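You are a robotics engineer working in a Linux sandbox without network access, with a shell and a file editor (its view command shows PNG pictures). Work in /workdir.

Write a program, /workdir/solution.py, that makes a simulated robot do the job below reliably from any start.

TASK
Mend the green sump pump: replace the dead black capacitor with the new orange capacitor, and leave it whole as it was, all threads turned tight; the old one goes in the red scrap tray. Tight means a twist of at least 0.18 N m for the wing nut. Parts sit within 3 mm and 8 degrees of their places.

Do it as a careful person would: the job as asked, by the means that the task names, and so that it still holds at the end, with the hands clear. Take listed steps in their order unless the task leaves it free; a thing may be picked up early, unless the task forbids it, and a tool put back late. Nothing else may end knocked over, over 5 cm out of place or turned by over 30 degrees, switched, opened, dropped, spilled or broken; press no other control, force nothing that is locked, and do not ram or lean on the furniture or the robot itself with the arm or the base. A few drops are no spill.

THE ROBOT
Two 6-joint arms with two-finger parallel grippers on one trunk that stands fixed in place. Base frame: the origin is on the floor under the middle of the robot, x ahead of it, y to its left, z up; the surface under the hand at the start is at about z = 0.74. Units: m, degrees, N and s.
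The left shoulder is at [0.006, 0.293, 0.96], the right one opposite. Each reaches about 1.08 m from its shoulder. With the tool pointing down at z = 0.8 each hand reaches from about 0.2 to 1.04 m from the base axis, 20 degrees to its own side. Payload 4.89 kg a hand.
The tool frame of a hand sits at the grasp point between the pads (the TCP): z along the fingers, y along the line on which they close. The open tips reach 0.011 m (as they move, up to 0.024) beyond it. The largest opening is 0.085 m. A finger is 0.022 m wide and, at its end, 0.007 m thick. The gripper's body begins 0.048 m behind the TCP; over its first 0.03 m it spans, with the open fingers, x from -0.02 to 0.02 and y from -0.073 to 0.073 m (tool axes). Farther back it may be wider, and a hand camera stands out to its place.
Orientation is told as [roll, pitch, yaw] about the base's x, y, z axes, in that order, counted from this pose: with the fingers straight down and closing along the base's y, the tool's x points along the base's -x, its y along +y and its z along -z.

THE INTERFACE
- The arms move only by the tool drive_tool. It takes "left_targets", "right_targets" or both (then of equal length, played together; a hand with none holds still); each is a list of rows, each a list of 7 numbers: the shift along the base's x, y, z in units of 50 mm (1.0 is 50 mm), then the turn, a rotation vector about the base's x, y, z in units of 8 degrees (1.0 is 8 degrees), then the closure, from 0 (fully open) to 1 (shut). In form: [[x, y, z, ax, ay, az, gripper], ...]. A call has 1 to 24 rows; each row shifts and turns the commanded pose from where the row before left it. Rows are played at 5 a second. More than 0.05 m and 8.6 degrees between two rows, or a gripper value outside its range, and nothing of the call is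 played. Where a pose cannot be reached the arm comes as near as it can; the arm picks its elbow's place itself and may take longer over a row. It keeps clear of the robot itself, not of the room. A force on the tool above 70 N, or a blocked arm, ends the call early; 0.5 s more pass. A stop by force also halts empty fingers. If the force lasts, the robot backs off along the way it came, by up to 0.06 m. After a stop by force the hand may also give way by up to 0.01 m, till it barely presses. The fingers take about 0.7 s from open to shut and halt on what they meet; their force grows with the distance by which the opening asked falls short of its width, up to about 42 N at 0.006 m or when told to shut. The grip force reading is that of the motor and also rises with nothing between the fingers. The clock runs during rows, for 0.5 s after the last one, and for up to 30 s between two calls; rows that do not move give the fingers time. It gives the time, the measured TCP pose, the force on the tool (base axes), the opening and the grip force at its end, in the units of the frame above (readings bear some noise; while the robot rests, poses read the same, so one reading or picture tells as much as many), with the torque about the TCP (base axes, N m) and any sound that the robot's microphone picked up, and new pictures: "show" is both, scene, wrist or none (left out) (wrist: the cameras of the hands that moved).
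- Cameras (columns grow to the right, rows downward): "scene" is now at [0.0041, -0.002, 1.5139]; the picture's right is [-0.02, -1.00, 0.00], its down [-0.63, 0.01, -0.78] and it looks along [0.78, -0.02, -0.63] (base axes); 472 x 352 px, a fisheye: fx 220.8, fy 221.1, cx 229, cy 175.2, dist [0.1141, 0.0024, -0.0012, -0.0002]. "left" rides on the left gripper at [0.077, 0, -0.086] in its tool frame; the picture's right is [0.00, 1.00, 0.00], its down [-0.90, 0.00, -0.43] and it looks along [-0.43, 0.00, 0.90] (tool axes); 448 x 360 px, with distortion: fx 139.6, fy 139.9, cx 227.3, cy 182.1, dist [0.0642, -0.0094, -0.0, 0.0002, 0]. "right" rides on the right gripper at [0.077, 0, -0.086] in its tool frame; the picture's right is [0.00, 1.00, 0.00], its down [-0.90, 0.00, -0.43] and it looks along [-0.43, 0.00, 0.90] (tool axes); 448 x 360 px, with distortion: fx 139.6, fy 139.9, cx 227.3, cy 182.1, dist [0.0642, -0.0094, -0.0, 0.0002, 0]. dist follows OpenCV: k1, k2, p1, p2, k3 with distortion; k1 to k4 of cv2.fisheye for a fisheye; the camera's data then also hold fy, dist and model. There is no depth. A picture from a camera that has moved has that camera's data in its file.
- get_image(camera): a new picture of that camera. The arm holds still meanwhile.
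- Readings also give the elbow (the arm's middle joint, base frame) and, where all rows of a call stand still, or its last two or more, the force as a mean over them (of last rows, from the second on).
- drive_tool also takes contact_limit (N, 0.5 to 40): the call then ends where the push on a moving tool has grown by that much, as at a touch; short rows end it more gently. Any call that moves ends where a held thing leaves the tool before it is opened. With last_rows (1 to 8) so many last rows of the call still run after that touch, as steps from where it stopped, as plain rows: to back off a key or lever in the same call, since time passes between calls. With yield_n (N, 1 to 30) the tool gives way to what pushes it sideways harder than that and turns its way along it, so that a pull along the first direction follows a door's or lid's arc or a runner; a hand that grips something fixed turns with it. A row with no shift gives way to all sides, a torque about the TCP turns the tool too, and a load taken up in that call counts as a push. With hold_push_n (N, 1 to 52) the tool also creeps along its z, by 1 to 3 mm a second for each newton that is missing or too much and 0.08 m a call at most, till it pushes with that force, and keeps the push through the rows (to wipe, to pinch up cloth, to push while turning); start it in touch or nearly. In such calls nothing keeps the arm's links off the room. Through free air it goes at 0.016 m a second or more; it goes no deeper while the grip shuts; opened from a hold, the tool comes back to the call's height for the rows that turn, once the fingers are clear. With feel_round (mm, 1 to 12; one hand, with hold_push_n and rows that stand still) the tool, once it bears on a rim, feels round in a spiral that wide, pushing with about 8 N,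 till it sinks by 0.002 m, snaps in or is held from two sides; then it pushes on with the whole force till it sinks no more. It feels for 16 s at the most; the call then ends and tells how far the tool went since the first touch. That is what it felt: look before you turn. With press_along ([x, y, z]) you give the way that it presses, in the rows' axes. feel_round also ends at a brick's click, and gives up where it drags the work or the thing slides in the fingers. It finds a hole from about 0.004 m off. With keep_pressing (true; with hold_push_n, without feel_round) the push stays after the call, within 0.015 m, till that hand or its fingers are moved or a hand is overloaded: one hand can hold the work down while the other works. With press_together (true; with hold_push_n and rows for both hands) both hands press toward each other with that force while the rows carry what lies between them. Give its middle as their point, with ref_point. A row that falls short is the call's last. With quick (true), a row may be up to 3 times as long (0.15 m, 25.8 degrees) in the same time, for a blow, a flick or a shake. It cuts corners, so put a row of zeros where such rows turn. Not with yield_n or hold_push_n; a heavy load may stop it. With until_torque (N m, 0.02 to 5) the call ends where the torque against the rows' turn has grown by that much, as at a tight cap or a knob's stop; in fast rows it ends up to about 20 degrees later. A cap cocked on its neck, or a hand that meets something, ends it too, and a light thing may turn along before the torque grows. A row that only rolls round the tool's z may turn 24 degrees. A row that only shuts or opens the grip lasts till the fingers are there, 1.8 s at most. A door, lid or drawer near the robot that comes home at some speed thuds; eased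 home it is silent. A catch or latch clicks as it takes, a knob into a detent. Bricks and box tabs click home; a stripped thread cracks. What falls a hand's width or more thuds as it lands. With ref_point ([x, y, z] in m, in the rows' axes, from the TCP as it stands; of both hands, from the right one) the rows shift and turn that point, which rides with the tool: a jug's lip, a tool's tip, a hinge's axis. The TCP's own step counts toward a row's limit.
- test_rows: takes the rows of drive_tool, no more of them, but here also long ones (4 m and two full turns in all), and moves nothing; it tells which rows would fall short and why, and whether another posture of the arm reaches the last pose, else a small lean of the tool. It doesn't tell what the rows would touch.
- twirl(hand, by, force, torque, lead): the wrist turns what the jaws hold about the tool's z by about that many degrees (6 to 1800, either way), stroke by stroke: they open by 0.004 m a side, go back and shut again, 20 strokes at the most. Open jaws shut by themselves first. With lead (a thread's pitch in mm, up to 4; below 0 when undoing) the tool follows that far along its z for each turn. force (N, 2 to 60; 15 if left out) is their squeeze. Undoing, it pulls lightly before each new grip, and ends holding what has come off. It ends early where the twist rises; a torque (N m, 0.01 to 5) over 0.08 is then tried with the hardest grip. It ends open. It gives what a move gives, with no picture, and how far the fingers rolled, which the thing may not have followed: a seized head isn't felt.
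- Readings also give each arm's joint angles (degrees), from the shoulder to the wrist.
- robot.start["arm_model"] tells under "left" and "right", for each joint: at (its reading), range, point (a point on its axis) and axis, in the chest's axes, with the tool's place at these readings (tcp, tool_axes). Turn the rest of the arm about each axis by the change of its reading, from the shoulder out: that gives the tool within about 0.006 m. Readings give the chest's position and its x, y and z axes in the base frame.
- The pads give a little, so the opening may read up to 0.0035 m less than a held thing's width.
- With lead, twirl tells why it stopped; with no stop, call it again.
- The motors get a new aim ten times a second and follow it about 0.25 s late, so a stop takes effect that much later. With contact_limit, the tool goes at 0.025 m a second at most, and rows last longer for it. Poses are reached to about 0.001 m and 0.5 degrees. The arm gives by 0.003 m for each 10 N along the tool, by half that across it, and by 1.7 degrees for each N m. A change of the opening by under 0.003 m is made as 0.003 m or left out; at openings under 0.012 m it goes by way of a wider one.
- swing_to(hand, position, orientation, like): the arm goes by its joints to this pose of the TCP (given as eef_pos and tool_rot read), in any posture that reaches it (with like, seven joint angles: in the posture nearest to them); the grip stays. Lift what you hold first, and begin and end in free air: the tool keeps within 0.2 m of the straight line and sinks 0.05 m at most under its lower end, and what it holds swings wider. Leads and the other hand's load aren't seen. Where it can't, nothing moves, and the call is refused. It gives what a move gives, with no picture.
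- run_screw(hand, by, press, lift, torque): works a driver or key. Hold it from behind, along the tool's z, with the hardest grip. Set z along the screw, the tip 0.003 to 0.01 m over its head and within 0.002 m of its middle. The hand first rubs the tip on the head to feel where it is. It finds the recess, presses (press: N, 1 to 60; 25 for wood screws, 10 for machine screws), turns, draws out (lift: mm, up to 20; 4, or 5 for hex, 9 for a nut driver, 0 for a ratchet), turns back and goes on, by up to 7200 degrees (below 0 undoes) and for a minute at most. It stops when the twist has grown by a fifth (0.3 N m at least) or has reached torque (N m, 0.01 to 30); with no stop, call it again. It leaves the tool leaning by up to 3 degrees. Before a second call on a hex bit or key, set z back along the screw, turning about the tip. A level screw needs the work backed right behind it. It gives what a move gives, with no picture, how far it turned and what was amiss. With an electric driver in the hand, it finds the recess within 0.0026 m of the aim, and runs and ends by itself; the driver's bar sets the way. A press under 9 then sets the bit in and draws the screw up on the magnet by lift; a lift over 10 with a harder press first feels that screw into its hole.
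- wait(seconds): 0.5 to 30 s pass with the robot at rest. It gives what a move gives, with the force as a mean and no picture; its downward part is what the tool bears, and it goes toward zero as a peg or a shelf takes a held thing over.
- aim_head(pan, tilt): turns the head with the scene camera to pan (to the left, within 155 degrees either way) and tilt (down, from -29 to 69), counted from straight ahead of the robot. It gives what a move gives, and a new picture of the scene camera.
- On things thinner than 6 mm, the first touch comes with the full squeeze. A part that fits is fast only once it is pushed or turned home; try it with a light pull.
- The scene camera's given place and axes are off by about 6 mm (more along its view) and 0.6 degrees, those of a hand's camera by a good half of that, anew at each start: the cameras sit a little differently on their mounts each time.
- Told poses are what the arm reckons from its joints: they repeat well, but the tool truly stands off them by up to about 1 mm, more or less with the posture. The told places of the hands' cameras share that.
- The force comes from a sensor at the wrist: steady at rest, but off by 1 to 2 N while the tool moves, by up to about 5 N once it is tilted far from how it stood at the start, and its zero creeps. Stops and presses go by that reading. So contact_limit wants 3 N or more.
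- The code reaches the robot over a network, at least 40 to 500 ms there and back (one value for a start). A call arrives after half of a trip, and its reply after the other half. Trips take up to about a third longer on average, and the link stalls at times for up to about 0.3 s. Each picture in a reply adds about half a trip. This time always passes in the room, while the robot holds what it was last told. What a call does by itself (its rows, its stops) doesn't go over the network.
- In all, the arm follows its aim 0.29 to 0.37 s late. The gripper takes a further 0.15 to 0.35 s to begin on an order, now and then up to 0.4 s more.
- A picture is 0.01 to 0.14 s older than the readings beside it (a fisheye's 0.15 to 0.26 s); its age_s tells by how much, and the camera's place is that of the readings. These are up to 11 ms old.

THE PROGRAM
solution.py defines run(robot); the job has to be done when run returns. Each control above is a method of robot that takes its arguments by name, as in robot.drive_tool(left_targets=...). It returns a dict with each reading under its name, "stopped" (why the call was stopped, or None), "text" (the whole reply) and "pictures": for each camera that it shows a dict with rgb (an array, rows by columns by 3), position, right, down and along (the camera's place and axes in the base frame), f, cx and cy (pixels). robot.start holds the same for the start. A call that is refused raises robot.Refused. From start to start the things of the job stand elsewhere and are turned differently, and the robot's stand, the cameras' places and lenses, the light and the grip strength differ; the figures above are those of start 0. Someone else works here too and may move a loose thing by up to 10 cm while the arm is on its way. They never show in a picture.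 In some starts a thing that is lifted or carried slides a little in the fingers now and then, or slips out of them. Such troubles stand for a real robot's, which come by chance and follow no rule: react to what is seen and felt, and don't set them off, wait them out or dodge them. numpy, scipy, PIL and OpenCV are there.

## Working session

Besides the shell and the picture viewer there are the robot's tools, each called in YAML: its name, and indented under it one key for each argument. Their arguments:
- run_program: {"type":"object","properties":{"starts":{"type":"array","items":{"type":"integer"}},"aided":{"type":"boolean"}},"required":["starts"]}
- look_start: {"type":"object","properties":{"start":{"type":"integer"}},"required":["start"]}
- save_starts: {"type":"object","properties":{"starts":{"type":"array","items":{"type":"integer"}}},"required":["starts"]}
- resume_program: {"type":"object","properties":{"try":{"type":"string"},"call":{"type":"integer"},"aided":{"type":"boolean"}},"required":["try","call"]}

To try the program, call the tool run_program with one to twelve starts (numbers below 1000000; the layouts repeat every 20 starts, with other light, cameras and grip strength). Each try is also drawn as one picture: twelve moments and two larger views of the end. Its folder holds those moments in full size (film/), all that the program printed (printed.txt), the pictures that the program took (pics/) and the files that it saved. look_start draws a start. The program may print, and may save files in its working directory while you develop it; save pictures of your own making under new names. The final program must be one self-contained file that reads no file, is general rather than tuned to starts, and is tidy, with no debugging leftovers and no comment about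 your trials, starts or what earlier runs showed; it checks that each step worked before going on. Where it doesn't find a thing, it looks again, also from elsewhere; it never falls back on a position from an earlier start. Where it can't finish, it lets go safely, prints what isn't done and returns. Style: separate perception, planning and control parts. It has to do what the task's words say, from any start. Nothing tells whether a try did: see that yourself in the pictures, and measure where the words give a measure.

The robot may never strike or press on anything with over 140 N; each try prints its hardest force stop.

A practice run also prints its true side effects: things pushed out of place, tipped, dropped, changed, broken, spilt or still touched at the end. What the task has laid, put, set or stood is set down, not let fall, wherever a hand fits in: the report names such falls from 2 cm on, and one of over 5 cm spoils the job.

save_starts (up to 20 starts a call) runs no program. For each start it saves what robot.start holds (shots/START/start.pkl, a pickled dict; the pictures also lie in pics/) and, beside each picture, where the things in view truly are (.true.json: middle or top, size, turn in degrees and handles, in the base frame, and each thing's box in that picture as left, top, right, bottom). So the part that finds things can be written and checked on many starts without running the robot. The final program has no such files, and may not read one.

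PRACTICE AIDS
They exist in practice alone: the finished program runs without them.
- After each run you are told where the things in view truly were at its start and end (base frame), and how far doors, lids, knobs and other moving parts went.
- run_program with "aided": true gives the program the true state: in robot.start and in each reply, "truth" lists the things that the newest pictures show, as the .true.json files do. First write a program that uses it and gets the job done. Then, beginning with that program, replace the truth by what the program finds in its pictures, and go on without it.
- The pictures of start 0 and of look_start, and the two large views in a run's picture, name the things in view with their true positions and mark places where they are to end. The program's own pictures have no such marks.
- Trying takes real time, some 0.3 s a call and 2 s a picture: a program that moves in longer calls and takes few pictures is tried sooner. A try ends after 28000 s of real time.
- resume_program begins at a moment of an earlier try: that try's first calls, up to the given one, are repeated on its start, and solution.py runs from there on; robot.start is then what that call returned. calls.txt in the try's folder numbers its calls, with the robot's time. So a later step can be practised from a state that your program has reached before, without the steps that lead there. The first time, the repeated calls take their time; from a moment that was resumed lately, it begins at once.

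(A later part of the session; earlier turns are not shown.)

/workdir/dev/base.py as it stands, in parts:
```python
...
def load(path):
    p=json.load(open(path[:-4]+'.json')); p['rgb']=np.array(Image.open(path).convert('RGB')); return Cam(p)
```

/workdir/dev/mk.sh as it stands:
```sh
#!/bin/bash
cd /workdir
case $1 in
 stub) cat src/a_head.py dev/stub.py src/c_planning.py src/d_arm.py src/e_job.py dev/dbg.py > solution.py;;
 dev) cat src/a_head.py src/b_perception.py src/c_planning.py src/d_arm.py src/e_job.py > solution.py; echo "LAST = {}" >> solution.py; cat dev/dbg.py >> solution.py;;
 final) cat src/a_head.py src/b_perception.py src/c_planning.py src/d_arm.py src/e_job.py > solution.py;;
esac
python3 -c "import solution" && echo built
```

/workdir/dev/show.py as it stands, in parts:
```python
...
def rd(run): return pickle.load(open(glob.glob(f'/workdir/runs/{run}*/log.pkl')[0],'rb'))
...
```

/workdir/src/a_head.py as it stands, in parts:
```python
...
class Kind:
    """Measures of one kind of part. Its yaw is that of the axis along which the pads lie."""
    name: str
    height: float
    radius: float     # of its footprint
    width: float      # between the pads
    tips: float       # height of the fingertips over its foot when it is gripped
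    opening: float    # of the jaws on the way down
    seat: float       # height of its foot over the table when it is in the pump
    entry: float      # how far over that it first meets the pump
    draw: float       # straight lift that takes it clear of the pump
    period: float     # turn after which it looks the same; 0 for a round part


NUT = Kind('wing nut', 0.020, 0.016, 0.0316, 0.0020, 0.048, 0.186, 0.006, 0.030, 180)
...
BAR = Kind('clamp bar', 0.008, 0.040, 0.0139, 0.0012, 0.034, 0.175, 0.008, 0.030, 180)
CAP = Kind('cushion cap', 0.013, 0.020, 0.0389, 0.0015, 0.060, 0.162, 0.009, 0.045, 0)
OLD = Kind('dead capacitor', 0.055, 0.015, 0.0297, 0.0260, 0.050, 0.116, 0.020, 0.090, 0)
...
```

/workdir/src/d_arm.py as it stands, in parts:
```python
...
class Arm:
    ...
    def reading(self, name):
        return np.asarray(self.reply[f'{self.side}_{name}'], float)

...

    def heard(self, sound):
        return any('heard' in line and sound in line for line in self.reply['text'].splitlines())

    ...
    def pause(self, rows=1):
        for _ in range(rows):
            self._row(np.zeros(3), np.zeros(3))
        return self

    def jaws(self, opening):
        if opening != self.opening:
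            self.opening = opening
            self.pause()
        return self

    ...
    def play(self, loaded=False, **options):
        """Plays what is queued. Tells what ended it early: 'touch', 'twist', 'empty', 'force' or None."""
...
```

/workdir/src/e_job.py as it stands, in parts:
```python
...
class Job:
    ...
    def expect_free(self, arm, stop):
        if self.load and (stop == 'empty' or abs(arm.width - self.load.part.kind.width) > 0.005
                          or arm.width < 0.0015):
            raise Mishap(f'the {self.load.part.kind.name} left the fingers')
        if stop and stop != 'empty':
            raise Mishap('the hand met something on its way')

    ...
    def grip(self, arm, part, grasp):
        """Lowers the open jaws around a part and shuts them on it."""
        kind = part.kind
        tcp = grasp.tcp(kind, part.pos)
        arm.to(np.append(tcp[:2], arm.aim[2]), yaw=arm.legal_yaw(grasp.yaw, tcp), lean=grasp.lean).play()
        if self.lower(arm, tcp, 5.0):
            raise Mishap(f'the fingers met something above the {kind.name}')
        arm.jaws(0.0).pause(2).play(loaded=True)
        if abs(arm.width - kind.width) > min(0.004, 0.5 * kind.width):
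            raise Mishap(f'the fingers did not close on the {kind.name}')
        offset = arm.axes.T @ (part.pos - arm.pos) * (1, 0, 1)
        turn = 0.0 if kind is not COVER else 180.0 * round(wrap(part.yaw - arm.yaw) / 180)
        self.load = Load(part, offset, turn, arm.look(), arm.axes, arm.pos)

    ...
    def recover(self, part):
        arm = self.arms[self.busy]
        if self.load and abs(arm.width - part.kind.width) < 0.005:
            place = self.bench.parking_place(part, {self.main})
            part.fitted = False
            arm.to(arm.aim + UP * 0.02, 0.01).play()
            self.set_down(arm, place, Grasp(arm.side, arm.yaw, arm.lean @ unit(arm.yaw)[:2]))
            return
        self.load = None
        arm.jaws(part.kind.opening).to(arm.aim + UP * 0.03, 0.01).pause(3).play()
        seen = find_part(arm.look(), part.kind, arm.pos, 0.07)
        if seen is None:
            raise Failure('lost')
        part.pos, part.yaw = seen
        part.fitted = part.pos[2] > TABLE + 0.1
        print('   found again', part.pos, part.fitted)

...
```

run_program:
  starts: [1,2,6,12,17,18]
  aided: true

```text
start 1: the program ran to its end; ended at 567 s after 254 calls; force stops 0; side effects: none; picture: runs/019_start1/film.png
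truly, at the start (base frame, m): new orange capacitor middle [0.726, -0.151, 0.767], turned 35.0 degrees; sump pump cover middle [0.807, 0.02, 0.918], turned -90.0 degrees; wing nut middle [0.863, 0.02, 0.93], turned -90.0 degrees; wing nut middle [0.761, 0.079, 0.93], turned -90.0 degrees; wing nut middle [0.761, -0.039, 0.93], turned -90.0 degrees; red scrap tray top [0.795, 0.273, 0.744], turned -68.0 degrees
truly, at the end (base frame, m): new orange capacitor middle [0.796, 0.02, 0.883], turned -10.0 degrees; red cushion cap middle [0.585, 0.2, 0.746], turned -73.0 degrees; sump pump cover middle [0.607, -0.1, 0.786], turned -90.0 degrees; clamp bar middle [0.515, 0.12, 0.744], turned -90.0 degrees; wing nut middle [0.616, 0.119, 0.75], turned 73.0 degrees; wing nut middle [0.665, 0.179, 0.75], turned 51.0 degrees; wing nut middle [0.585, 0.04, 0.75], turned -49.0 degrees; dead black capacitor middle [0.795, 0.274, 0.771], turned -90.0 degrees; red scrap tray top [0.795, 0.273, 0.744], turned -68.0 degrees; red scrap tray middle [0.795, 0.273, 0.755], turned -68.0 degrees; green sump pump middle [0.803, 0.008, 0.836], turned -90.0 degrees; casing tube middle [0.805, 0.43, 0.809], turned -90.0 degrees; stage diffuser middle [0.715, 0.515, 0.746], turned -90.0 degrees; stage impeller middle [0.71, 0.6, 0.75], turned -90.0 degrees; outlet head middle [0.895, 0.49, 0.761], turned -90.0 degrees
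the fingers did not close on the cushion cap; trying again 503.6
   found again [0.585 0.2   0.74 ] False
the fingers did not close on the cushion cap; trying again 518.4
   found again [0.585 0.2   0.74 ] False
the fingers did not close on the cushion cap; trying again 533.2
   found again [0.585 0.2   0.74 ] False
the fingers did not close on the cushion cap; trying again 548.6
   found again [0.585 0.2   0.74 ] False
the fingers did not close on the cushion cap; trying again 563.8
   found again [0.585 0.2   0.74 ] False
Stopped: too many mishaps. Not done: fit the cushion cap; fit the clamp bar; fit the cover; fit and tighten wing nut 1; fit and tighten wing nut 2; fit and tighten wing nut 3; check that the dead capacitor is in the tray
calls 254 t 566.7 cpu 1.2

start 2: the program ran to its end; ended at 603 s after 255 calls; force stops 0; side effects: none; picture: runs/019_start2/film.png
truly, at the start (base frame, m): new orange capacitor middle [0.813, 0.031, 0.767], turned 0.0 degrees; sump pump cover middle [0.707, 0.02, 0.918], turned -90.0 degrees; wing nut middle [0.763, 0.02, 0.93], turned -90.0 degrees; wing nut middle [0.661, 0.079, 0.93], turned -90.0 degrees; wing nut middle [0.661, -0.039, 0.93], turned -90.0 degrees; red scrap tray top [0.638, 0.235, 0.744], turned -75.0 degrees; casing tube middle [0.705, 0.43, 0.809], turned -90.0 degrees; red scrap tray middle [0.638, 0.235, 0.755], turned -75.0 degrees
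truly, at the end (base frame, m): new orange capacitor middle [0.695, 0.02, 0.883], turned 45.0 degrees; red cushion cap middle [0.415, -0.01, 0.746], turned -76.0 degrees; sump pump cover middle [0.446, 0.241, 0.786], turned -90.0 degrees; clamp bar middle [0.385, 0.089, 0.744], turned -90.0 degrees; wing nut middle [0.515, 0.12, 0.75], turned 70.0 degrees; wing nut middle [0.484, 0.05, 0.75], turned 50.0 degrees; wing nut middle [0.495, -0.03, 0.75], turned -49.0 degrees; dead black capacitor middle [0.638, 0.235, 0.771], turned -90.0 degrees; red scrap tray top [0.638, 0.235, 0.744], turned -75.0 degrees; green sump pump middle [0.704, 0.008, 0.836], turned -90.0 degrees; red scrap tray middle [0.638, 0.235, 0.755], turned -75.0 degrees
the fingers did not close on the cushion cap; trying again 535.2
   found again [ 0.415 -0.01   0.74 ] False
the fingers did not close on the cushion cap; trying again 551.3
   found again [ 0.415 -0.01   0.74 ] False
the fingers did not close on the cushion cap; trying again 567.6
   found again [ 0.415 -0.01   0.74 ] False
the fingers did not close on the cushion cap; trying again 583.5
   found again [ 0.415 -0.01   0.74 ] False
the fingers did not close on the cushion cap; trying again 600.2
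   found again [ 0.415 -0.01   0.74 ] False
Stopped: too many mishaps. Not done: fit the cushion cap; fit the clamp bar; fit the cover; fit and tighten wing nut 1; fit and tighten wing nut 2; fit and tighten wing nut 3; check that the dead capacitor is in the tray
calls 255 t 603.1 cpu 1.3

start 6: the program ran to its end; ended at 580 s after 254 calls; force stops 0; side effects: none; picture: runs/019_start6/film.png
truly, at the start (base frame, m): new orange capacitor middle [0.809, 0.051, 0.767], turned -111.0 degrees; sump pump cover middle [0.657, 0.02, 0.918], turned -90.0 degrees; wing nut middle [0.713, 0.02, 0.93], turned -90.0 degrees; wing nut middle [0.611, 0.079, 0.93], turned -90.0 degrees; wing nut middle [0.611, -0.039, 0.93], turned -90.0 degrees; red scrap tray top [0.598, 0.235, 0.744], turned -77.0 degrees; casing tube middle [0.655, 0.43, 0.809], turned -90.0 degrees
truly, at the end (base frame, m): new orange capacitor middle [0.645, 0.02, 0.883], turned -96.0 degrees; red cushion cap middle [0.377, -0.01, 0.746], turned -86.0 degrees; sump pump cover middle [0.328, 0.129, 0.786], turned -90.0 degrees; clamp bar middle [0.445, 0.3, 0.744], turned -90.0 degrees; wing nut middle [0.446, 0.2, 0.75], turned -49.0 degrees; dead black capacitor middle [0.598, 0.235, 0.771], turned -90.0 degrees; red scrap tray top [0.598, 0.235, 0.744], turned -77.0 degrees; green sump pump middle [0.654, 0.008, 0.836], turned -90.0 degrees; red scrap tray middle [0.598, 0.235, 0.755], turned -77.0 degrees
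the fingers did not close on the cushion cap; trying again 510.6
   found again [ 0.376 -0.01   0.74 ] False
the fingers did not close on the cushion cap; trying again 526.5
   found again [ 0.377 -0.01   0.74 ] False
the fingers did not close on the cushion cap; trying again 543.1
   found again [ 0.377 -0.01   0.74 ] False
the fingers did not close on the cushion cap; trying again 560.2
   found again [ 0.377 -0.01   0.74 ] False
the fingers did not close on the cushion cap; trying again 576.8
   found again [ 0.377 -0.01   0.74 ] False
Stopped: too many mishaps. Not done: fit the cushion cap; fit the clamp bar; fit the cover; fit and tighten wing nut 1; fit and tighten wing nut 2; fit and tighten wing nut 3; check that the dead capacitor is in the tray
calls 254 t 579.7 cpu 1.2

start 12: the program ran to its end; ended at 650 s after 241 calls; force stops 0; side effects: none; picture: runs/019_start12/film.png
truly, at the start (base frame, m): new orange capacitor middle [0.864, -0.07, 0.767], turned 19.0 degrees; sump pump cover middle [0.707, -0.08, 0.918], turned -90.0 degrees; wing nut middle [0.763, -0.08, 0.93], turned -90.0 degrees; wing nut middle [0.661, -0.021, 0.93], turned -90.0 degrees; wing nut middle [0.661, -0.139, 0.93], turned -90.0 degrees; red scrap tray top [0.61, 0.089, 0.744], turned -89.0 degrees; casing tube middle [0.705, 0.33, 0.809], turned -90.0 degrees
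truly, at the end (base frame, m): new orange capacitor middle [0.696, -0.08, 0.883], turned -11.0 degrees; red cushion cap middle [0.437, -0.168, 0.746], turned -62.0 degrees; sump pump cover middle [0.707, -0.3, 0.786], turned -90.0 degrees; clamp bar middle [0.476, 0.0, 0.744], turned -90.0 degrees; wing nut middle [0.515, -0.179, 0.75], turned -68.0 degrees; wing nut middle [0.486, -0.1, 0.75], turned 50.0 degrees; wing nut middle [0.565, -0.24, 0.75], turned -51.0 degrees; dead black capacitor middle [0.611, 0.089, 0.771], turned -90.0 degrees; red scrap tray top [0.61, 0.089, 0.744], turned -89.0 degrees; green sump pump middle [0.703, -0.092, 0.836], turned -90.0 degrees; red scrap tray middle [0.61, 0.089, 0.755], turned -89.0 degrees
the fingers did not close on the cushion cap; trying again 566.1
   found again [ 0.436 -0.17   0.74 ] False
the fingers did not close on the cushion cap; trying again 585.8
   found again [ 0.436 -0.169  0.74 ] False
the fingers did not close on the cushion cap; trying again 606.2
   found again [ 0.436 -0.169  0.74 ] False
the fingers did not close on the cushion cap; trying again 626.3
   found again [ 0.437 -0.169  0.74 ] False
the fingers did not close on the cushion cap; trying again 646.3
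   found again [ 0.437 -0.168  0.74 ] False
Stopped: too many mishaps. Not done: fit the cushion cap; fit the clamp bar; fit the cover; fit and tighten wing nut 1; fit and tighten wing nut 2; fit and tighten wing nut 3; check that the dead capacitor is in the tray
calls 241 t 649.6 cpu 1.3

start 17: the program ran to its end; ended at 621 s after 251 calls; force stops 0; side effects: none; picture: runs/019_start17/film.png
truly, at the start (base frame, m): new orange capacitor middle [0.799, 0.149, 0.767], turned -161.0 degrees; sump pump cover middle [0.757, 0.02, 0.918], turned -90.0 degrees; wing nut middle [0.711, 0.079, 0.93], turned -90.0 degrees; wing nut middle [0.711, -0.039, 0.93], turned -90.0 degrees; red scrap tray top [0.747, 0.266, 0.744], turned -120.0 degrees; casing tube middle [0.755, 0.43, 0.809], turned -90.0 degrees; green sump pump middle [0.753, 0.008, 0.836], turned -90.0 degrees
truly, at the end (base frame, m): new orange capacitor middle [0.745, 0.019, 0.883], turned -161.0 degrees; red cushion cap middle [0.535, 0.201, 0.746], turned -79.0 degrees; sump pump cover middle [0.597, -0.1, 0.786], turned -90.0 degrees; clamp bar middle [0.466, 0.11, 0.744], turned -90.0 degrees; wing nut middle [0.566, 0.119, 0.75], turned 71.0 degrees; wing nut middle [0.615, 0.18, 0.75], turned 50.0 degrees; wing nut middle [0.536, 0.039, 0.75], turned -49.0 degrees; dead black capacitor middle [0.747, 0.267, 0.771], turned -90.0 degrees; red scrap tray top [0.747, 0.266, 0.744], turned -120.0 degrees; red scrap tray middle [0.747, 0.266, 0.755], turned -120.0 degrees; green sump pump middle [0.754, 0.008, 0.836], turned -90.0 degrees; casing tube middle [0.755, 0.43, 0.809], turned -90.0 degrees; stage diffuser middle [0.665, 0.515, 0.746], turned -90.0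 degrees; stage diffuser middle [0.753, 0.515, 0.746], turned -90.0 degrees; stage impeller middle [0.66, 0.6, 0.75], turned -90.0 degrees; outlet head middle [0.845, 0.49, 0.761], turned -90.0 degrees
the fingers did not close on the cushion cap; trying again 547.5
   found again [0.535 0.2   0.74 ] False
the fingers did not close on the cushion cap; trying again 564.4
   found again [0.535 0.2   0.74 ] False
the fingers did not close on the cushion cap; trying again 582.0
   found again [0.535 0.2   0.74 ] False
the fingers did not close on the cushion cap; trying again 599.7
   found again [0.535 0.201 0.74 ] False
the fingers did not close on the cushion cap; trying again 617.5
   found again [0.535 0.201 0.74 ] False
Stopped: too many mishaps. Not done: fit the cushion cap; fit the clamp bar; fit the cover; fit and tighten wing nut 1; fit and tighten wing nut 2; fit and tighten wing nut 3; check that the dead capacitor is in the tray
calls 251 t 620.6 cpu 1.3

start 18: the program ran to its end; ended at 663 s after 263 calls; force stops 0; side effects: none; picture: runs/019_start18/film.png
truly, at the start (base frame, m): new orange capacitor middle [0.63, -0.112, 0.767], turned 58.0 degrees; sump pump cover middle [0.757, -0.03, 0.918], turned -90.0 degrees; wing nut middle [0.813, -0.03, 0.93], turned -90.0 degrees; wing nut middle [0.711, -0.089, 0.93], turned -90.0 degrees; red scrap tray top [0.8, 0.154, 0.744], turned -66.0 degrees
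truly, at the end (base frame, m): new orange capacitor middle [0.746, -0.03, 0.883], turned 89.0 degrees; red cushion cap middle [0.512, -0.16, 0.746], turned -75.0 degrees; sump pump cover middle [0.577, 0.06, 0.786], turned -90.0 degrees; clamp bar middle [0.766, -0.221, 0.744], turned -90.0 degrees; wing nut middle [0.545, -0.079, 0.75], turned -67.0 degrees; wing nut middle [0.595, -0.18, 0.75], turned 50.0 degrees; wing nut middle [0.665, -0.22, 0.75], turned -51.0 degrees; dead black capacitor middle [0.799, 0.154, 0.771], turned -120.0 degrees; red scrap tray top [0.8, 0.154, 0.744], turned -66.0 degrees; green sump pump middle [0.753, -0.042, 0.836], turned -90.0 degrees; red scrap tray middle [0.8, 0.154, 0.755], turned -66.0 degrees
the fingers did not close on the cushion cap; trying again 589.9
   found again [ 0.513 -0.16   0.74 ] False
the fingers did not close on the cushion cap; trying again 607.2
   found again [ 0.512 -0.16   0.74 ] False
the fingers did not close on the cushion cap; trying again 624.5
   found again [ 0.512 -0.16   0.74 ] False
the fingers did not close on the cushion cap; trying again 641.8
   found again [ 0.512 -0.16   0.74 ] False
the fingers did not close on the cushion cap; trying again 659.6
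   found again [ 0.512 -0.16   0.74 ] False
Stopped: too many mishaps. Not done: fit the cushion cap; fit the clamp bar; fit the cover; fit and tighten wing nut 1; fit and tighten wing nut 2; fit and tighten wing nut 3; check that the dead capacitor is in the tray
calls 263 t 662.5 cpu 1.4
```

```bash
cd /workdir && python3 dev/show.py 019_start1/ 205 226 cushion | cut -c1-330
```

```text
Traceback (most recent call last):
  File "/workdir/dev/show.py", line 16, in <module>
    L=rd(sys.argv[1]); a,b=int(sys.argv[2]),int(sys.argv[3])
  File "/workdir/dev/show.py", line 2, in rd
    def rd(run): return pickle.load(open(glob.glob(f'/workdir/runs/{run}*/log.pkl')[0],'rb'))
                                         ~~~~~~~~~~~~~~~~~~~~~~~~~~~~~~~~~~~~~~~~~~^^^
IndexError: list index out of range
```

```bash
cd /workdir && sed -i "s#glob.glob(f'/workdir/runs/{run}\*/log.pkl')\[0\]#f'/workdir/runs/{run}/log.pkl'#" dev/show.py && python3 dev/show.py 019_start1 205 226 cushion | cut -c1-330
```

```text
205 persist/refit/feel_in/lower        l t485 p[795.6 19.4 905.0] r[0.1 0.2 -89.7] F[-0.2 0.7 1.3] T[-0.11 -0.01 0.00] w29.4 g31 STOP r 21 (left hand): touch | shion cap [0.585, 0.2, 0.746] -75.0 0
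206 persist/refit/release              l t486 p[795.6 19.4 905.0] r[0.1 0.2 -89.7] F[0.0 0.5 0.7] T[-0.09 -0.01 0.02] w50.6 g0 | shion cap [0.585, 0.2, 0.746] -75.0 0
207 persist/refit/release              l t488 p[795.0 19.3 954.2] r[0.1 0.2 -89.7] F[-0.4 -0.5 -0.2] T[0.05 -0.07 -0.02] w50.6 g0 | shion cap [0.585, 0.2, 0.746] -75.0 0
208 persist/refit/look                 | shion cap [0.585, 0.2, 0.746] -75.0 0
209 persist/refit/take/measure/travel  l t494 p[584.9 200.1 832.2] r[-0.1 -0.3 104.6] F[0.0 0.3 0.1] T[-0.07 0.01 0.01] w60.5 g0 | shion cap [0.585, 0.2, 0.746] -75.0 0
210 persist/refit/take/measure/travel  l t495 p[584.8 200.0 795.5] r[-0.2 -0.2 104.6] F[-0.6 0.1 0.1] T[-0.04 -0.09 0.01] w60.5 g0 | shion cap [0.585, 0.2, 0.746] -75.0 0
211 persist/refit/take/measure/look    | shion cap [0.585, 0.2, 0.746] -75.0 0
212 persist/refit/take/measure         l t498 p[584.9 200.0 795.7] r[-0.1 -0.1 -75.2] F[-0.7 0.1 -0.5] T[-0.03 -0.09 -0.01] w60.5 g0 | shion cap [0.585, 0.2, 0.746] -75.0 0
213 persist/refit/take/measure/look    | shion cap [0.585, 0.2, 0.746] -75.0 0
214 persist/refit/take/grip            l t499 p[584.8 200.0 795.7] r[-0.1 -0.1 -75.2] F[-0.8 0.2 -0.6] T[-0.05 -0.10 -0.01] w60.5 g0 | shion cap [0.585, 0.2, 0.746] -75.0 0
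215 persist/refit/take/grip/lower      l t502 p[584.9 199.8 763.9] r[-0.1 -0.1 -75.2] F[0.4 0.2 -0.2] T[-0.05 0.07 -0.01] w60.5 g0 | shion cap [0.585, 0.2, 0.746] -75.0 0
216 persist/refit/take/grip            l t504 p[585.0 199.8 764.0] r[-0.1 -0.1 -75.2] F[0.0 0.2 -0.3] T[-0.03 0.01 0.00] w25.6 g30 | shion cap [0.585, 0.2, 0.747] -75.0 1
217 persist/recover                    l t506 p[584.7 199.7 793.6] r[-0.1 -0.1 -75.2] F[0.6 0.5 -0.3] T[-0.11 0.09 -0.02] w59.5 g0 | shion cap [0.585, 0.2, 0.746] -75.0 0
218 persist/recover/look               | shion cap [0.585, 0.2, 0.746] -75.0 0
219 persist/refit/take/measure/travel  l t510 p[584.4 199.6 795.7] r[-0.2 -0.1 104.8] F[0.6 0.4 -0.2] T[-0.08 0.09 0.02] w59.5 g0 | shion cap [0.585, 0.2, 0.746] -75.0 0
220 persist/refit/take/measure/look    | shion cap [0.585, 0.2, 0.746] -75.0 0
221 persist/refit/take/measure         l t513 p[584.4 199.7 795.8] r[-0.4 -0.2 -75.2] F[0.3 0.4 0.6] T[-0.07 0.04 0.00] w59.5 g0 | shion cap [0.585, 0.2, 0.746] -75.0 0
222 persist/refit/take/measure/look    | shion cap [0.585, 0.2, 0.746] -75.0 0
223 persist/refit/take/grip            l t514 p[584.4 199.7 795.8] r[-0.4 -0.2 -75.1] F[0.3 0.6 0.2] T[-0.09 0.04 -0.01] w59.5 g0 | shion cap [0.585, 0.2, 0.746] -75.0 0
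224 persist/refit/take/grip/lower      l t516 p[584.6 199.6 763.9] r[-0.4 -0.2 -75.1] F[-0.2 0.4 -0.5] T[-0.08 -0.03 0.01] w59.5 g0 | shion cap [0.585, 0.2, 0.746] -75.0 0
225 persist/refit/take/grip            l t518 p[584.7 199.8 763.9] r[-0.4 0.0 -75.1] F[0.2 0.9 0.3] T[-0.14 0.01 0.00] w25.3 g30 | shion cap [0.585, 0.2, 0.747] -75.0 0
226 persist/recover                    l t521 p[584.7 199.7 793.8] r[-0.4 0.0 -75.1] F[-0.2 0.1 0.0] T[-0.04 -0.03 -0.02] w60.5 g0 | shion cap [0.585, 0.2, 0.746] -75.0 0
```

```bash
cd /workdir && python3 dev/show.py 019_start1 170 186 cushion | cut -c1-330; python3 - <<'E'
import sys; sys.path.insert(0,'dev')
from show import rd
L=rd('019_start1')
for e in L:
    if e['n'] in (176,177,178,215,216,217):
        print(e['n'],e['text'][:900]); print([t for t in e['truth'] if 'cush' in t['name']]); print()
E
```

```text
170 persist/remove/park/set_down/look  | shion cap [0.585, 0.2, 0.777] -75.0 1
171 persist/remove/park/set_down/lower l t420 p[585.3 199.4 764.2] r[0.1 0.1 104.8] F[-0.3 0.5 0.5] T[-0.09 -0.04 0.00] w38.7 g31 STOP r 14 (left hand): touch | shion cap [0.585, 0.2, 0.747] -75.0 1
172 rsist/remove/park/set_down/release l t422 p[585.3 199.4 764.2] r[0.1 0.1 104.8] F[-0.2 0.4 0.3] T[-0.08 -0.05 0.00] w60.2 g0 | shion cap [0.585, 0.2, 0.746] -75.0 0
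173 rsist/remove/park/set_down/release l t423 p[585.2 199.8 795.9] r[0.1 0.1 104.8] F[-0.2 0.1 -0.1] T[-0.01 -0.05 -0.02] w60.2 g0 | shion cap [0.585, 0.2, 0.746] -75.0 0
174 persist/remove/park/set_down/look  | shion cap [0.585, 0.2, 0.746] -75.0 0
175 scrap/take/measure/travel          l t430 p[794.6 21.0 976.6] r[-0.2 0.0 -89.9] F[-0.2 -0.3 0.1] T[0.03 -0.02 0.00] w49.9 g0 | shion cap [0.585, 0.2, 0.746] -75.0 0
176 scrap/take/measure/travel          l t431 p[794.8 21.1 955.0] r[-0.1 0.0 -89.9] F[-0.3 0.1 0.0] T[-0.02 -0.04 0.00] w49.9 g0 | shion cap [0.585, 0.2, 0.746] -75.0 0
177 scrap/take/measure/look            | shion cap [0.585, 0.2, 0.746] -75.0 0
178 scrap/take/measure                 l t434 p[794.9 20.2 954.6] r[0.0 0.0 89.8] F[-0.6 -0.3 -0.4] T[0.04 -0.08 -0.01] w49.9 g0 | shion cap [0.585, 0.2, 0.746] -75.0 0
179 scrap/take/measure/look            | shion cap [0.585, 0.2, 0.746] -75.0 0
180 scrap/take/grip                    l t434 p[794.9 20.2 954.7] r[0.0 0.0 89.8] F[-0.5 -0.1 -0.4] T[0.02 -0.07 -0.01] w49.9 g0 | shion cap [0.585, 0.2, 0.746] -75.0 0
181 scrap/take/grip/lower              l t438 p[795.0 20.4 905.7] r[0.0 0.0 89.8] F[0.2 -0.1 0.1] T[-0.01 0.03 0.01] w49.9 g0 | shion cap [0.585, 0.2, 0.746] -75.0 0
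182 scrap/take/grip                    l t440 p[795.0 20.4 905.7] r[0.0 0.0 89.8] F[0.6 0.1 0.1] T[-0.02 0.06 0.01] w30.1 g31 | shion cap [0.585, 0.2, 0.746] -75.0 0
183 scrap/take/grip/look               | shion cap [0.585, 0.2, 0.746] -75.0 0
184 scrap/take/lift                    l t443 p[794.9 20.3 995.8] r[0.0 0.0 89.8] F[0.2 0.4 -0.6] T[-0.08 0.04 -0.01] w30.1 g32 | shion cap [0.585, 0.2, 0.746] -75.0 0
185 scrap/carry/travel                 l t448 p[795.1 274.1 883.5] r[0.0 0.0 89.8] F[-0.4 -0.3 -0.4] T[0.04 -0.05 0.01] w30.1 g31 | shion cap [0.585, 0.2, 0.746] -75.0 0
186 scrap/look                         | shion cap [0.585, 0.2, 0.746] -75.0 0
176 t: 430.7
left_eef_pos: [0.7948, 0.0211, 0.955]
left_tool_rot: [-0.1, 0.0, -89.9]
left_ft_force: [-0.3, 0.1, 0.0]
left_torque: [-0.02, -0.04, 0.0]
left_width: 0.0499
left_finger_force: 0.1
left_joint angles: [19.3, 51.9, 0.0, 41.8, 93.6, 89.9, -70.6]
left_elbow: [0.3731, 0.303, 1.2221]
right_eef_pos: [0.36, -0.3098, 1.1696]
right_tool_rot: [0.0, 0.0, 0.0]
right_ft_force: [0.0, -0.5, 0.1]
right_torque: [0.08, 0.01, 0.0]
right_width: 0.0851
right_finger_force: 0.0
right_joint angles: [-4.6, -27.3, 0.0, 106.4, 79.2, 90.0, -4.7]
right_elbow: [-0.134, -0.3971, 1.3381]
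left joints allow a turn about the tool's z of: [100.0, -240.0]
chest position: [0.0, 0.0001, 0.9599]
chest axes: [[1.0, 0.0, 0.0], [0.0, 1.0, 0.0], [0.0, 0.0, 1.0]]
head pan, tilt: [0.1, 47.9]
[{'name': 'red cushion cap', 'centre': [0.585, 0.2, 0.746], 'size': [0.039, 0.039, 0.013], 'yaw': -75.0, 'tilt': 0, 'foot_top_z': [0.74, 0.753]}]

177 taken
[{'name': 'red cushion cap', 'centre': [0.585, 0.2, 0.746], 'size': [0.039, 0.039, 0.013], 'yaw': -75.0, 'tilt': 0, 'foot_top_z': [0.74, 0.753]}]

178 t: 433.5
left_eef_pos: [0.7949, 0.0202, 0.9546]
left_tool_rot: [0.0, 0.0, 89.8]
left_ft_force: [-0.6, -0.3, -0.4]
left_mean force: [-0.33, -0.04, -0.37]
left_torque: [0.04, -0.08, -0.01]
left_width: 0.0499
left_finger_force: 0.0
left_joint angles: [19.3, 51.9, 0.0, 41.7, 93.7, 90.0, 109.2]
left_elbow: [0.3731, 0.303, 1.2221]
right_eef_pos: [0.36, -0.3099, 1.1696]
right_tool_rot: [0.0, 0.0, 0.0]
right_ft_force: [-0.1, -0.7, 0.0]
right_mean force: [-0.08, -0.52, -0.29]
right_torque: [0.1, 0.0, 0.01]
right_width: 0.0851
right_finger_force: 0.1
right_joint angles: [-4.6, -27.3, 0.0, 106.4, 79.2, 90.0, -4.7]
right_elbow: [-0.134, -0.3971, 1.3381]
left joints allow a turn about the tool's z of: [280.0, -60.0]
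chest position: [0.0, 0.0001, 0.9599]
chest axes: [[1.0, 0.0, 0.0], [0.0, 1.0, 0.0], [0.0, 0.0, 1.0]]
head pan, tilt: [0.1, 47.9]
[{'name': 'red cushion cap', 'centre': [0.585, 0.2, 0.746], 'size': [0.039, 0.039, 0.013], 'yaw': -75.0, 'tilt': 0, 'foot_top_z': [0.74, 0.753]}]

215 t: 501.8
left_eef_pos: [0.5849, 0.1998, 0.7639]
left_tool_rot: [-0.1, -0.1, -75.2]
left_ft_force: [0.4, 0.2, -0.2]
left_torque: [-0.05, 0.07, -0.01]
left_width: 0.0605
left_finger_force: 0.1
left_joint angles: [9.1, 31.5, 0.0, 112.4, 143.8, 89.9, -66.1]
left_elbow: [0.2781, 0.378, 1.322]
right_eef_pos: [0.3599, -0.3097, 1.1696]
right_tool_rot: [0.0, 0.0, 0.0]
right_ft_force: [-0.1, -0.2, 0.0]
right_torque: [0.03, 0.01, 0.0]
right_width: 0.0851
right_finger_force: 0.1
right_joint angles: [-4.6, -27.3, 0.0, 106.4, 79.1, 90.0, -4.6]
right_elbow: [-0.134, -0.3971, 1.3381]
left joints allow a turn about the tool's z of: [110.0, -240.0]
chest position: [0.0, 0.0001, 0.9599]
chest axes: [[1.0, 0.0, 0.0], [0.0, 1.0, 0.0], [0.0, 0.0, 1.0]]
head pan, tilt: [0.1, 47.9]
[{'name': 'red cushion cap', 'centre': [0.585, 0.2, 0.746], 'size': [0.039, 0.039, 0.013], 'yaw': -75.0, 'tilt': 0, 'foot_top_z': [0.74, 0.753]}]

216 t: 503.6
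left_eef_pos: [0.585, 0.1998, 0.764]
left_tool_rot: [-0.1, -0.1, -75.2]
left_ft_force: [0.0, 0.2, -0.3]
left_mean force: [0.26, 0.23, -0.09]
left_torque: [-0.03, 0.01, 0.0]
left_width: 0.0256
left_finger_force: 29.8
left_joint angles: [9.1, 31.5, 0.0, 112.3, 143.7, 89.9, -66.1]
left_elbow: [0.2781, 0.378, 1.322]
right_eef_pos: [0.3599, -0.3097, 1.1696]
right_tool_rot: [0.0, 0.0, 0.0]
right_ft_force: [0.1, 0.0, 0.0]
right_mean force: [-0.04, -0.1, -0.05]
right_torque: [0.01, 0.04, 0.02]
right_width: 0.0851
right_finger_force: 0.0
right_joint angles: [-4.6, -27.3, 0.0, 106.4, 79.1, 90.0, -4.6]
right_elbow: [-0.134, -0.3971, 1.3381]
left joints allow a turn about the tool's z of: [110.0, -240.0]
chest position: [0.0, 0.0001, 0.9599]
chest axes: [[1.0, 0.0, 0.0], [0.0, 1.0, 0.0], [0.0, 0.0, 1.0]]
head pan, tilt: [0.1, 47.9]
[{'name': 'red cushion cap', 'centre': [0.585, 0.2, 0.747], 'size': [0.039, 0.039, 0.013], 'yaw': -75.0, 'tilt': 1, 'foot_top_z': [0.74, 0.753]}]

217 t: 506.5
left_eef_pos: [0.5847, 0.1997, 0.7936]
left_tool_rot: [-0.1, -0.1, -75.2]
left_ft_force: [0.6, 0.5, -0.3]
left_mean force: [0.39, 0.61, -0.11]
left_torque: [-0.11, 0.09, -0.02]
left_width: 0.0595
left_finger_force: 0.1
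left_joint angles: [9.1, 28.0, 0.0, 111.7, 139.7, 89.9, -66.1]
left_elbow: [0.2559, 0.3811, 1.3349]
right_eef_pos: [0.3599, -0.3097, 1.1696]
right_tool_rot: [0.0, 0.0, 0.0]
right_ft_force: [0.3, -0.2, 0.1]
right_mean force: [0.02, -0.14, -0.03]
right_torque: [0.04, 0.06, 0.01]
right_width: 0.0851
right_finger_force: 0.0
right_joint angles: [-4.6, -27.3, 0.0, 106.4, 79.1, 90.0, -4.6]
right_elbow: [-0.134, -0.3971, 1.3381]
left joints allow a turn about the tool's z of: [110.0, -240.0]
chest position: [0.0, 0.0001, 0.9599]
chest axes: [[1.0, 0.0, 0.0], [0.0, 1.0, 0.0], [0.0, 0.0, 1.0]]
head pan, tilt: [0.1, 47.9]
[{'name': 'red cushion cap', 'centre': [0.585, 0.2, 0.746], 'size': [0.039, 0.039, 0.013], 'yaw': -75.0, 'tilt': 0, 'foot_top_z': [0.74, 0.753]}]
```

```bash
cd /workdir && python3 - <<'E'
s=open('src/a_head.py').read()
s=s.replace("""    period: float     # turn after which it looks the same; 0 for a round part
""","""    period: float     # turn after which it looks the same; 0 for a round part
    squeeze: float = 0.0   # opening that is asked to grip it; more than 0 for a part that gives
""")
s=s.replace("0.162, 0.009, 0.045, 0)","0.162, 0.009, 0.045, 0, 0.0335)")
open('src/a_head.py','w').write(s)
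s=open('src/e_job.py').read()
s=s.replace("""        arm.jaws(0.0).pause(2).play(loaded=True)
        if abs(arm.width - kind.width) > min(0.004, 0.5 * kind.width):""","""        arm.jaws(kind.squeeze).pause(2).play(loaded=True)
        if not arm.holds(kind):""")
s=s.replace("""        if self.load and (stop == 'empty' or abs(arm.width - self.load.part.kind.width) > 0.005
                          or arm.width < 0.0015):""","""        if self.load and (stop == 'empty' or not arm.holds(self.load.part.kind)):""")
s=s.replace("if self.load and abs(arm.width - part.kind.width) < 0.005:","if self.load and arm.holds(part.kind):")
open('src/e_job.py','w').write(s)
s=open('src/d_arm.py').read()
s=s.replace("""    def heard(self, sound):""","""    def holds(self, kind):
        if kind.squeeze:
            return self.width < kind.width + 0.004 and self.reading('finger_force') > 2.0
        return abs(self.width - kind.width) < 0.004

    def heard(self, sound):""")
open('src/d_arm.py','w').write(s)
E
dev/mk.sh stub
```

```text
built
```

run_program:
  starts: [1,12,3]
  aided: true

```text
start 1: the program ran to its end; ended at 936 s after 392 calls; force stops 0; side effects: none; picture: runs/020_start1/film.png
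truly, at the start (base frame, m): new orange capacitor middle [0.726, -0.151, 0.767], turned 35.0 degrees; sump pump cover middle [0.807, 0.02, 0.918], turned -90.0 degrees; wing nut middle [0.863, 0.02, 0.93], turned -90.0 degrees; wing nut middle [0.761, 0.079, 0.93], turned -90.0 degrees; wing nut middle [0.761, -0.039, 0.93], turned -90.0 degrees; red scrap tray top [0.795, 0.273, 0.744], turned -68.0 degrees
truly, at the end (base frame, m): sump pump cover middle [0.807, 0.019, 0.918], turned -90.0 degrees; dead black capacitor middle [0.795, 0.273, 0.771], turned -90.0 degrees; red scrap tray top [0.795, 0.273, 0.744], turned -68.0 degrees
tight after 6.15 0.38
tight after 6.15 0.42
tight after 6.16 0.4
The pump is mended.
calls 392 t 936.3 cpu 1.8

start 12: the program ran to its end; ended at 1057 s after 372 calls; force stops 0; side effects: none; picture: runs/020_start12/film.png
truly, at the start (base frame, m): new orange capacitor middle [0.864, -0.07, 0.767], turned 19.0 degrees; sump pump cover middle [0.707, -0.08, 0.918], turned -90.0 degrees; wing nut middle [0.763, -0.08, 0.93], turned -90.0 degrees; wing nut middle [0.661, -0.021, 0.93], turned -90.0 degrees; wing nut middle [0.661, -0.139, 0.93], turned -90.0 degrees; red scrap tray top [0.61, 0.089, 0.744], turned -89.0 degrees; casing tube middle [0.705, 0.33, 0.809], turned -90.0 degrees
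truly, at the end (base frame, m): sump pump cover middle [0.707, -0.08, 0.918], turned -90.0 degrees; wing nut middle [0.763, -0.08, 0.93], turned -110.0 degrees; wing nut middle [0.661, -0.021, 0.93], turned 15.0 degrees; dead black capacitor middle [0.611, 0.089, 0.771], turned -90.0 degrees; red scrap tray top [0.61, 0.089, 0.744], turned -89.0 degrees
tight after 6.12 0.59
tight after 6.14 0.41
tight after 6.19 0.46
The pump is mended.
calls 372 t 1056.8 cpu 1.8

start 3: the program ran to its end; ended at 990 s after 374 calls; force stops 0; side effects: none; picture: runs/020_start3/film.png
truly, at the start (base frame, m): new orange capacitor middle [0.782, 0.01, 0.767], turned 137.0 degrees; sump pump cover middle [0.657, -0.08, 0.918], turned -90.0 degrees; wing nut middle [0.713, -0.08, 0.93], turned -90.0 degrees; wing nut middle [0.611, -0.021, 0.93], turned -90.0 degrees; wing nut middle [0.611, -0.139, 0.93], turned -90.0 degrees; red scrap tray top [0.513, 0.118, 0.744], turned -59.0 degrees; casing tube middle [0.655, 0.33, 0.809], turned -90.0 degrees
truly, at the end (base frame, m): sump pump cover middle [0.657, -0.08, 0.918], turned -90.0 degrees; wing nut middle [0.611, -0.021, 0.93], turned 13.0 degrees; wing nut middle [0.611, -0.139, 0.93], turned -97.0 degrees; dead black capacitor middle [0.513, 0.118, 0.771], turned -90.0 degrees; red scrap tray top [0.513, 0.118, 0.744], turned -59.0 degrees
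tight after 6.13 0.41
tight after 6.11 0.57
tight after 6.18 0.46
The pump is mended.
calls 374 t 989.7 cpu 1.8
```

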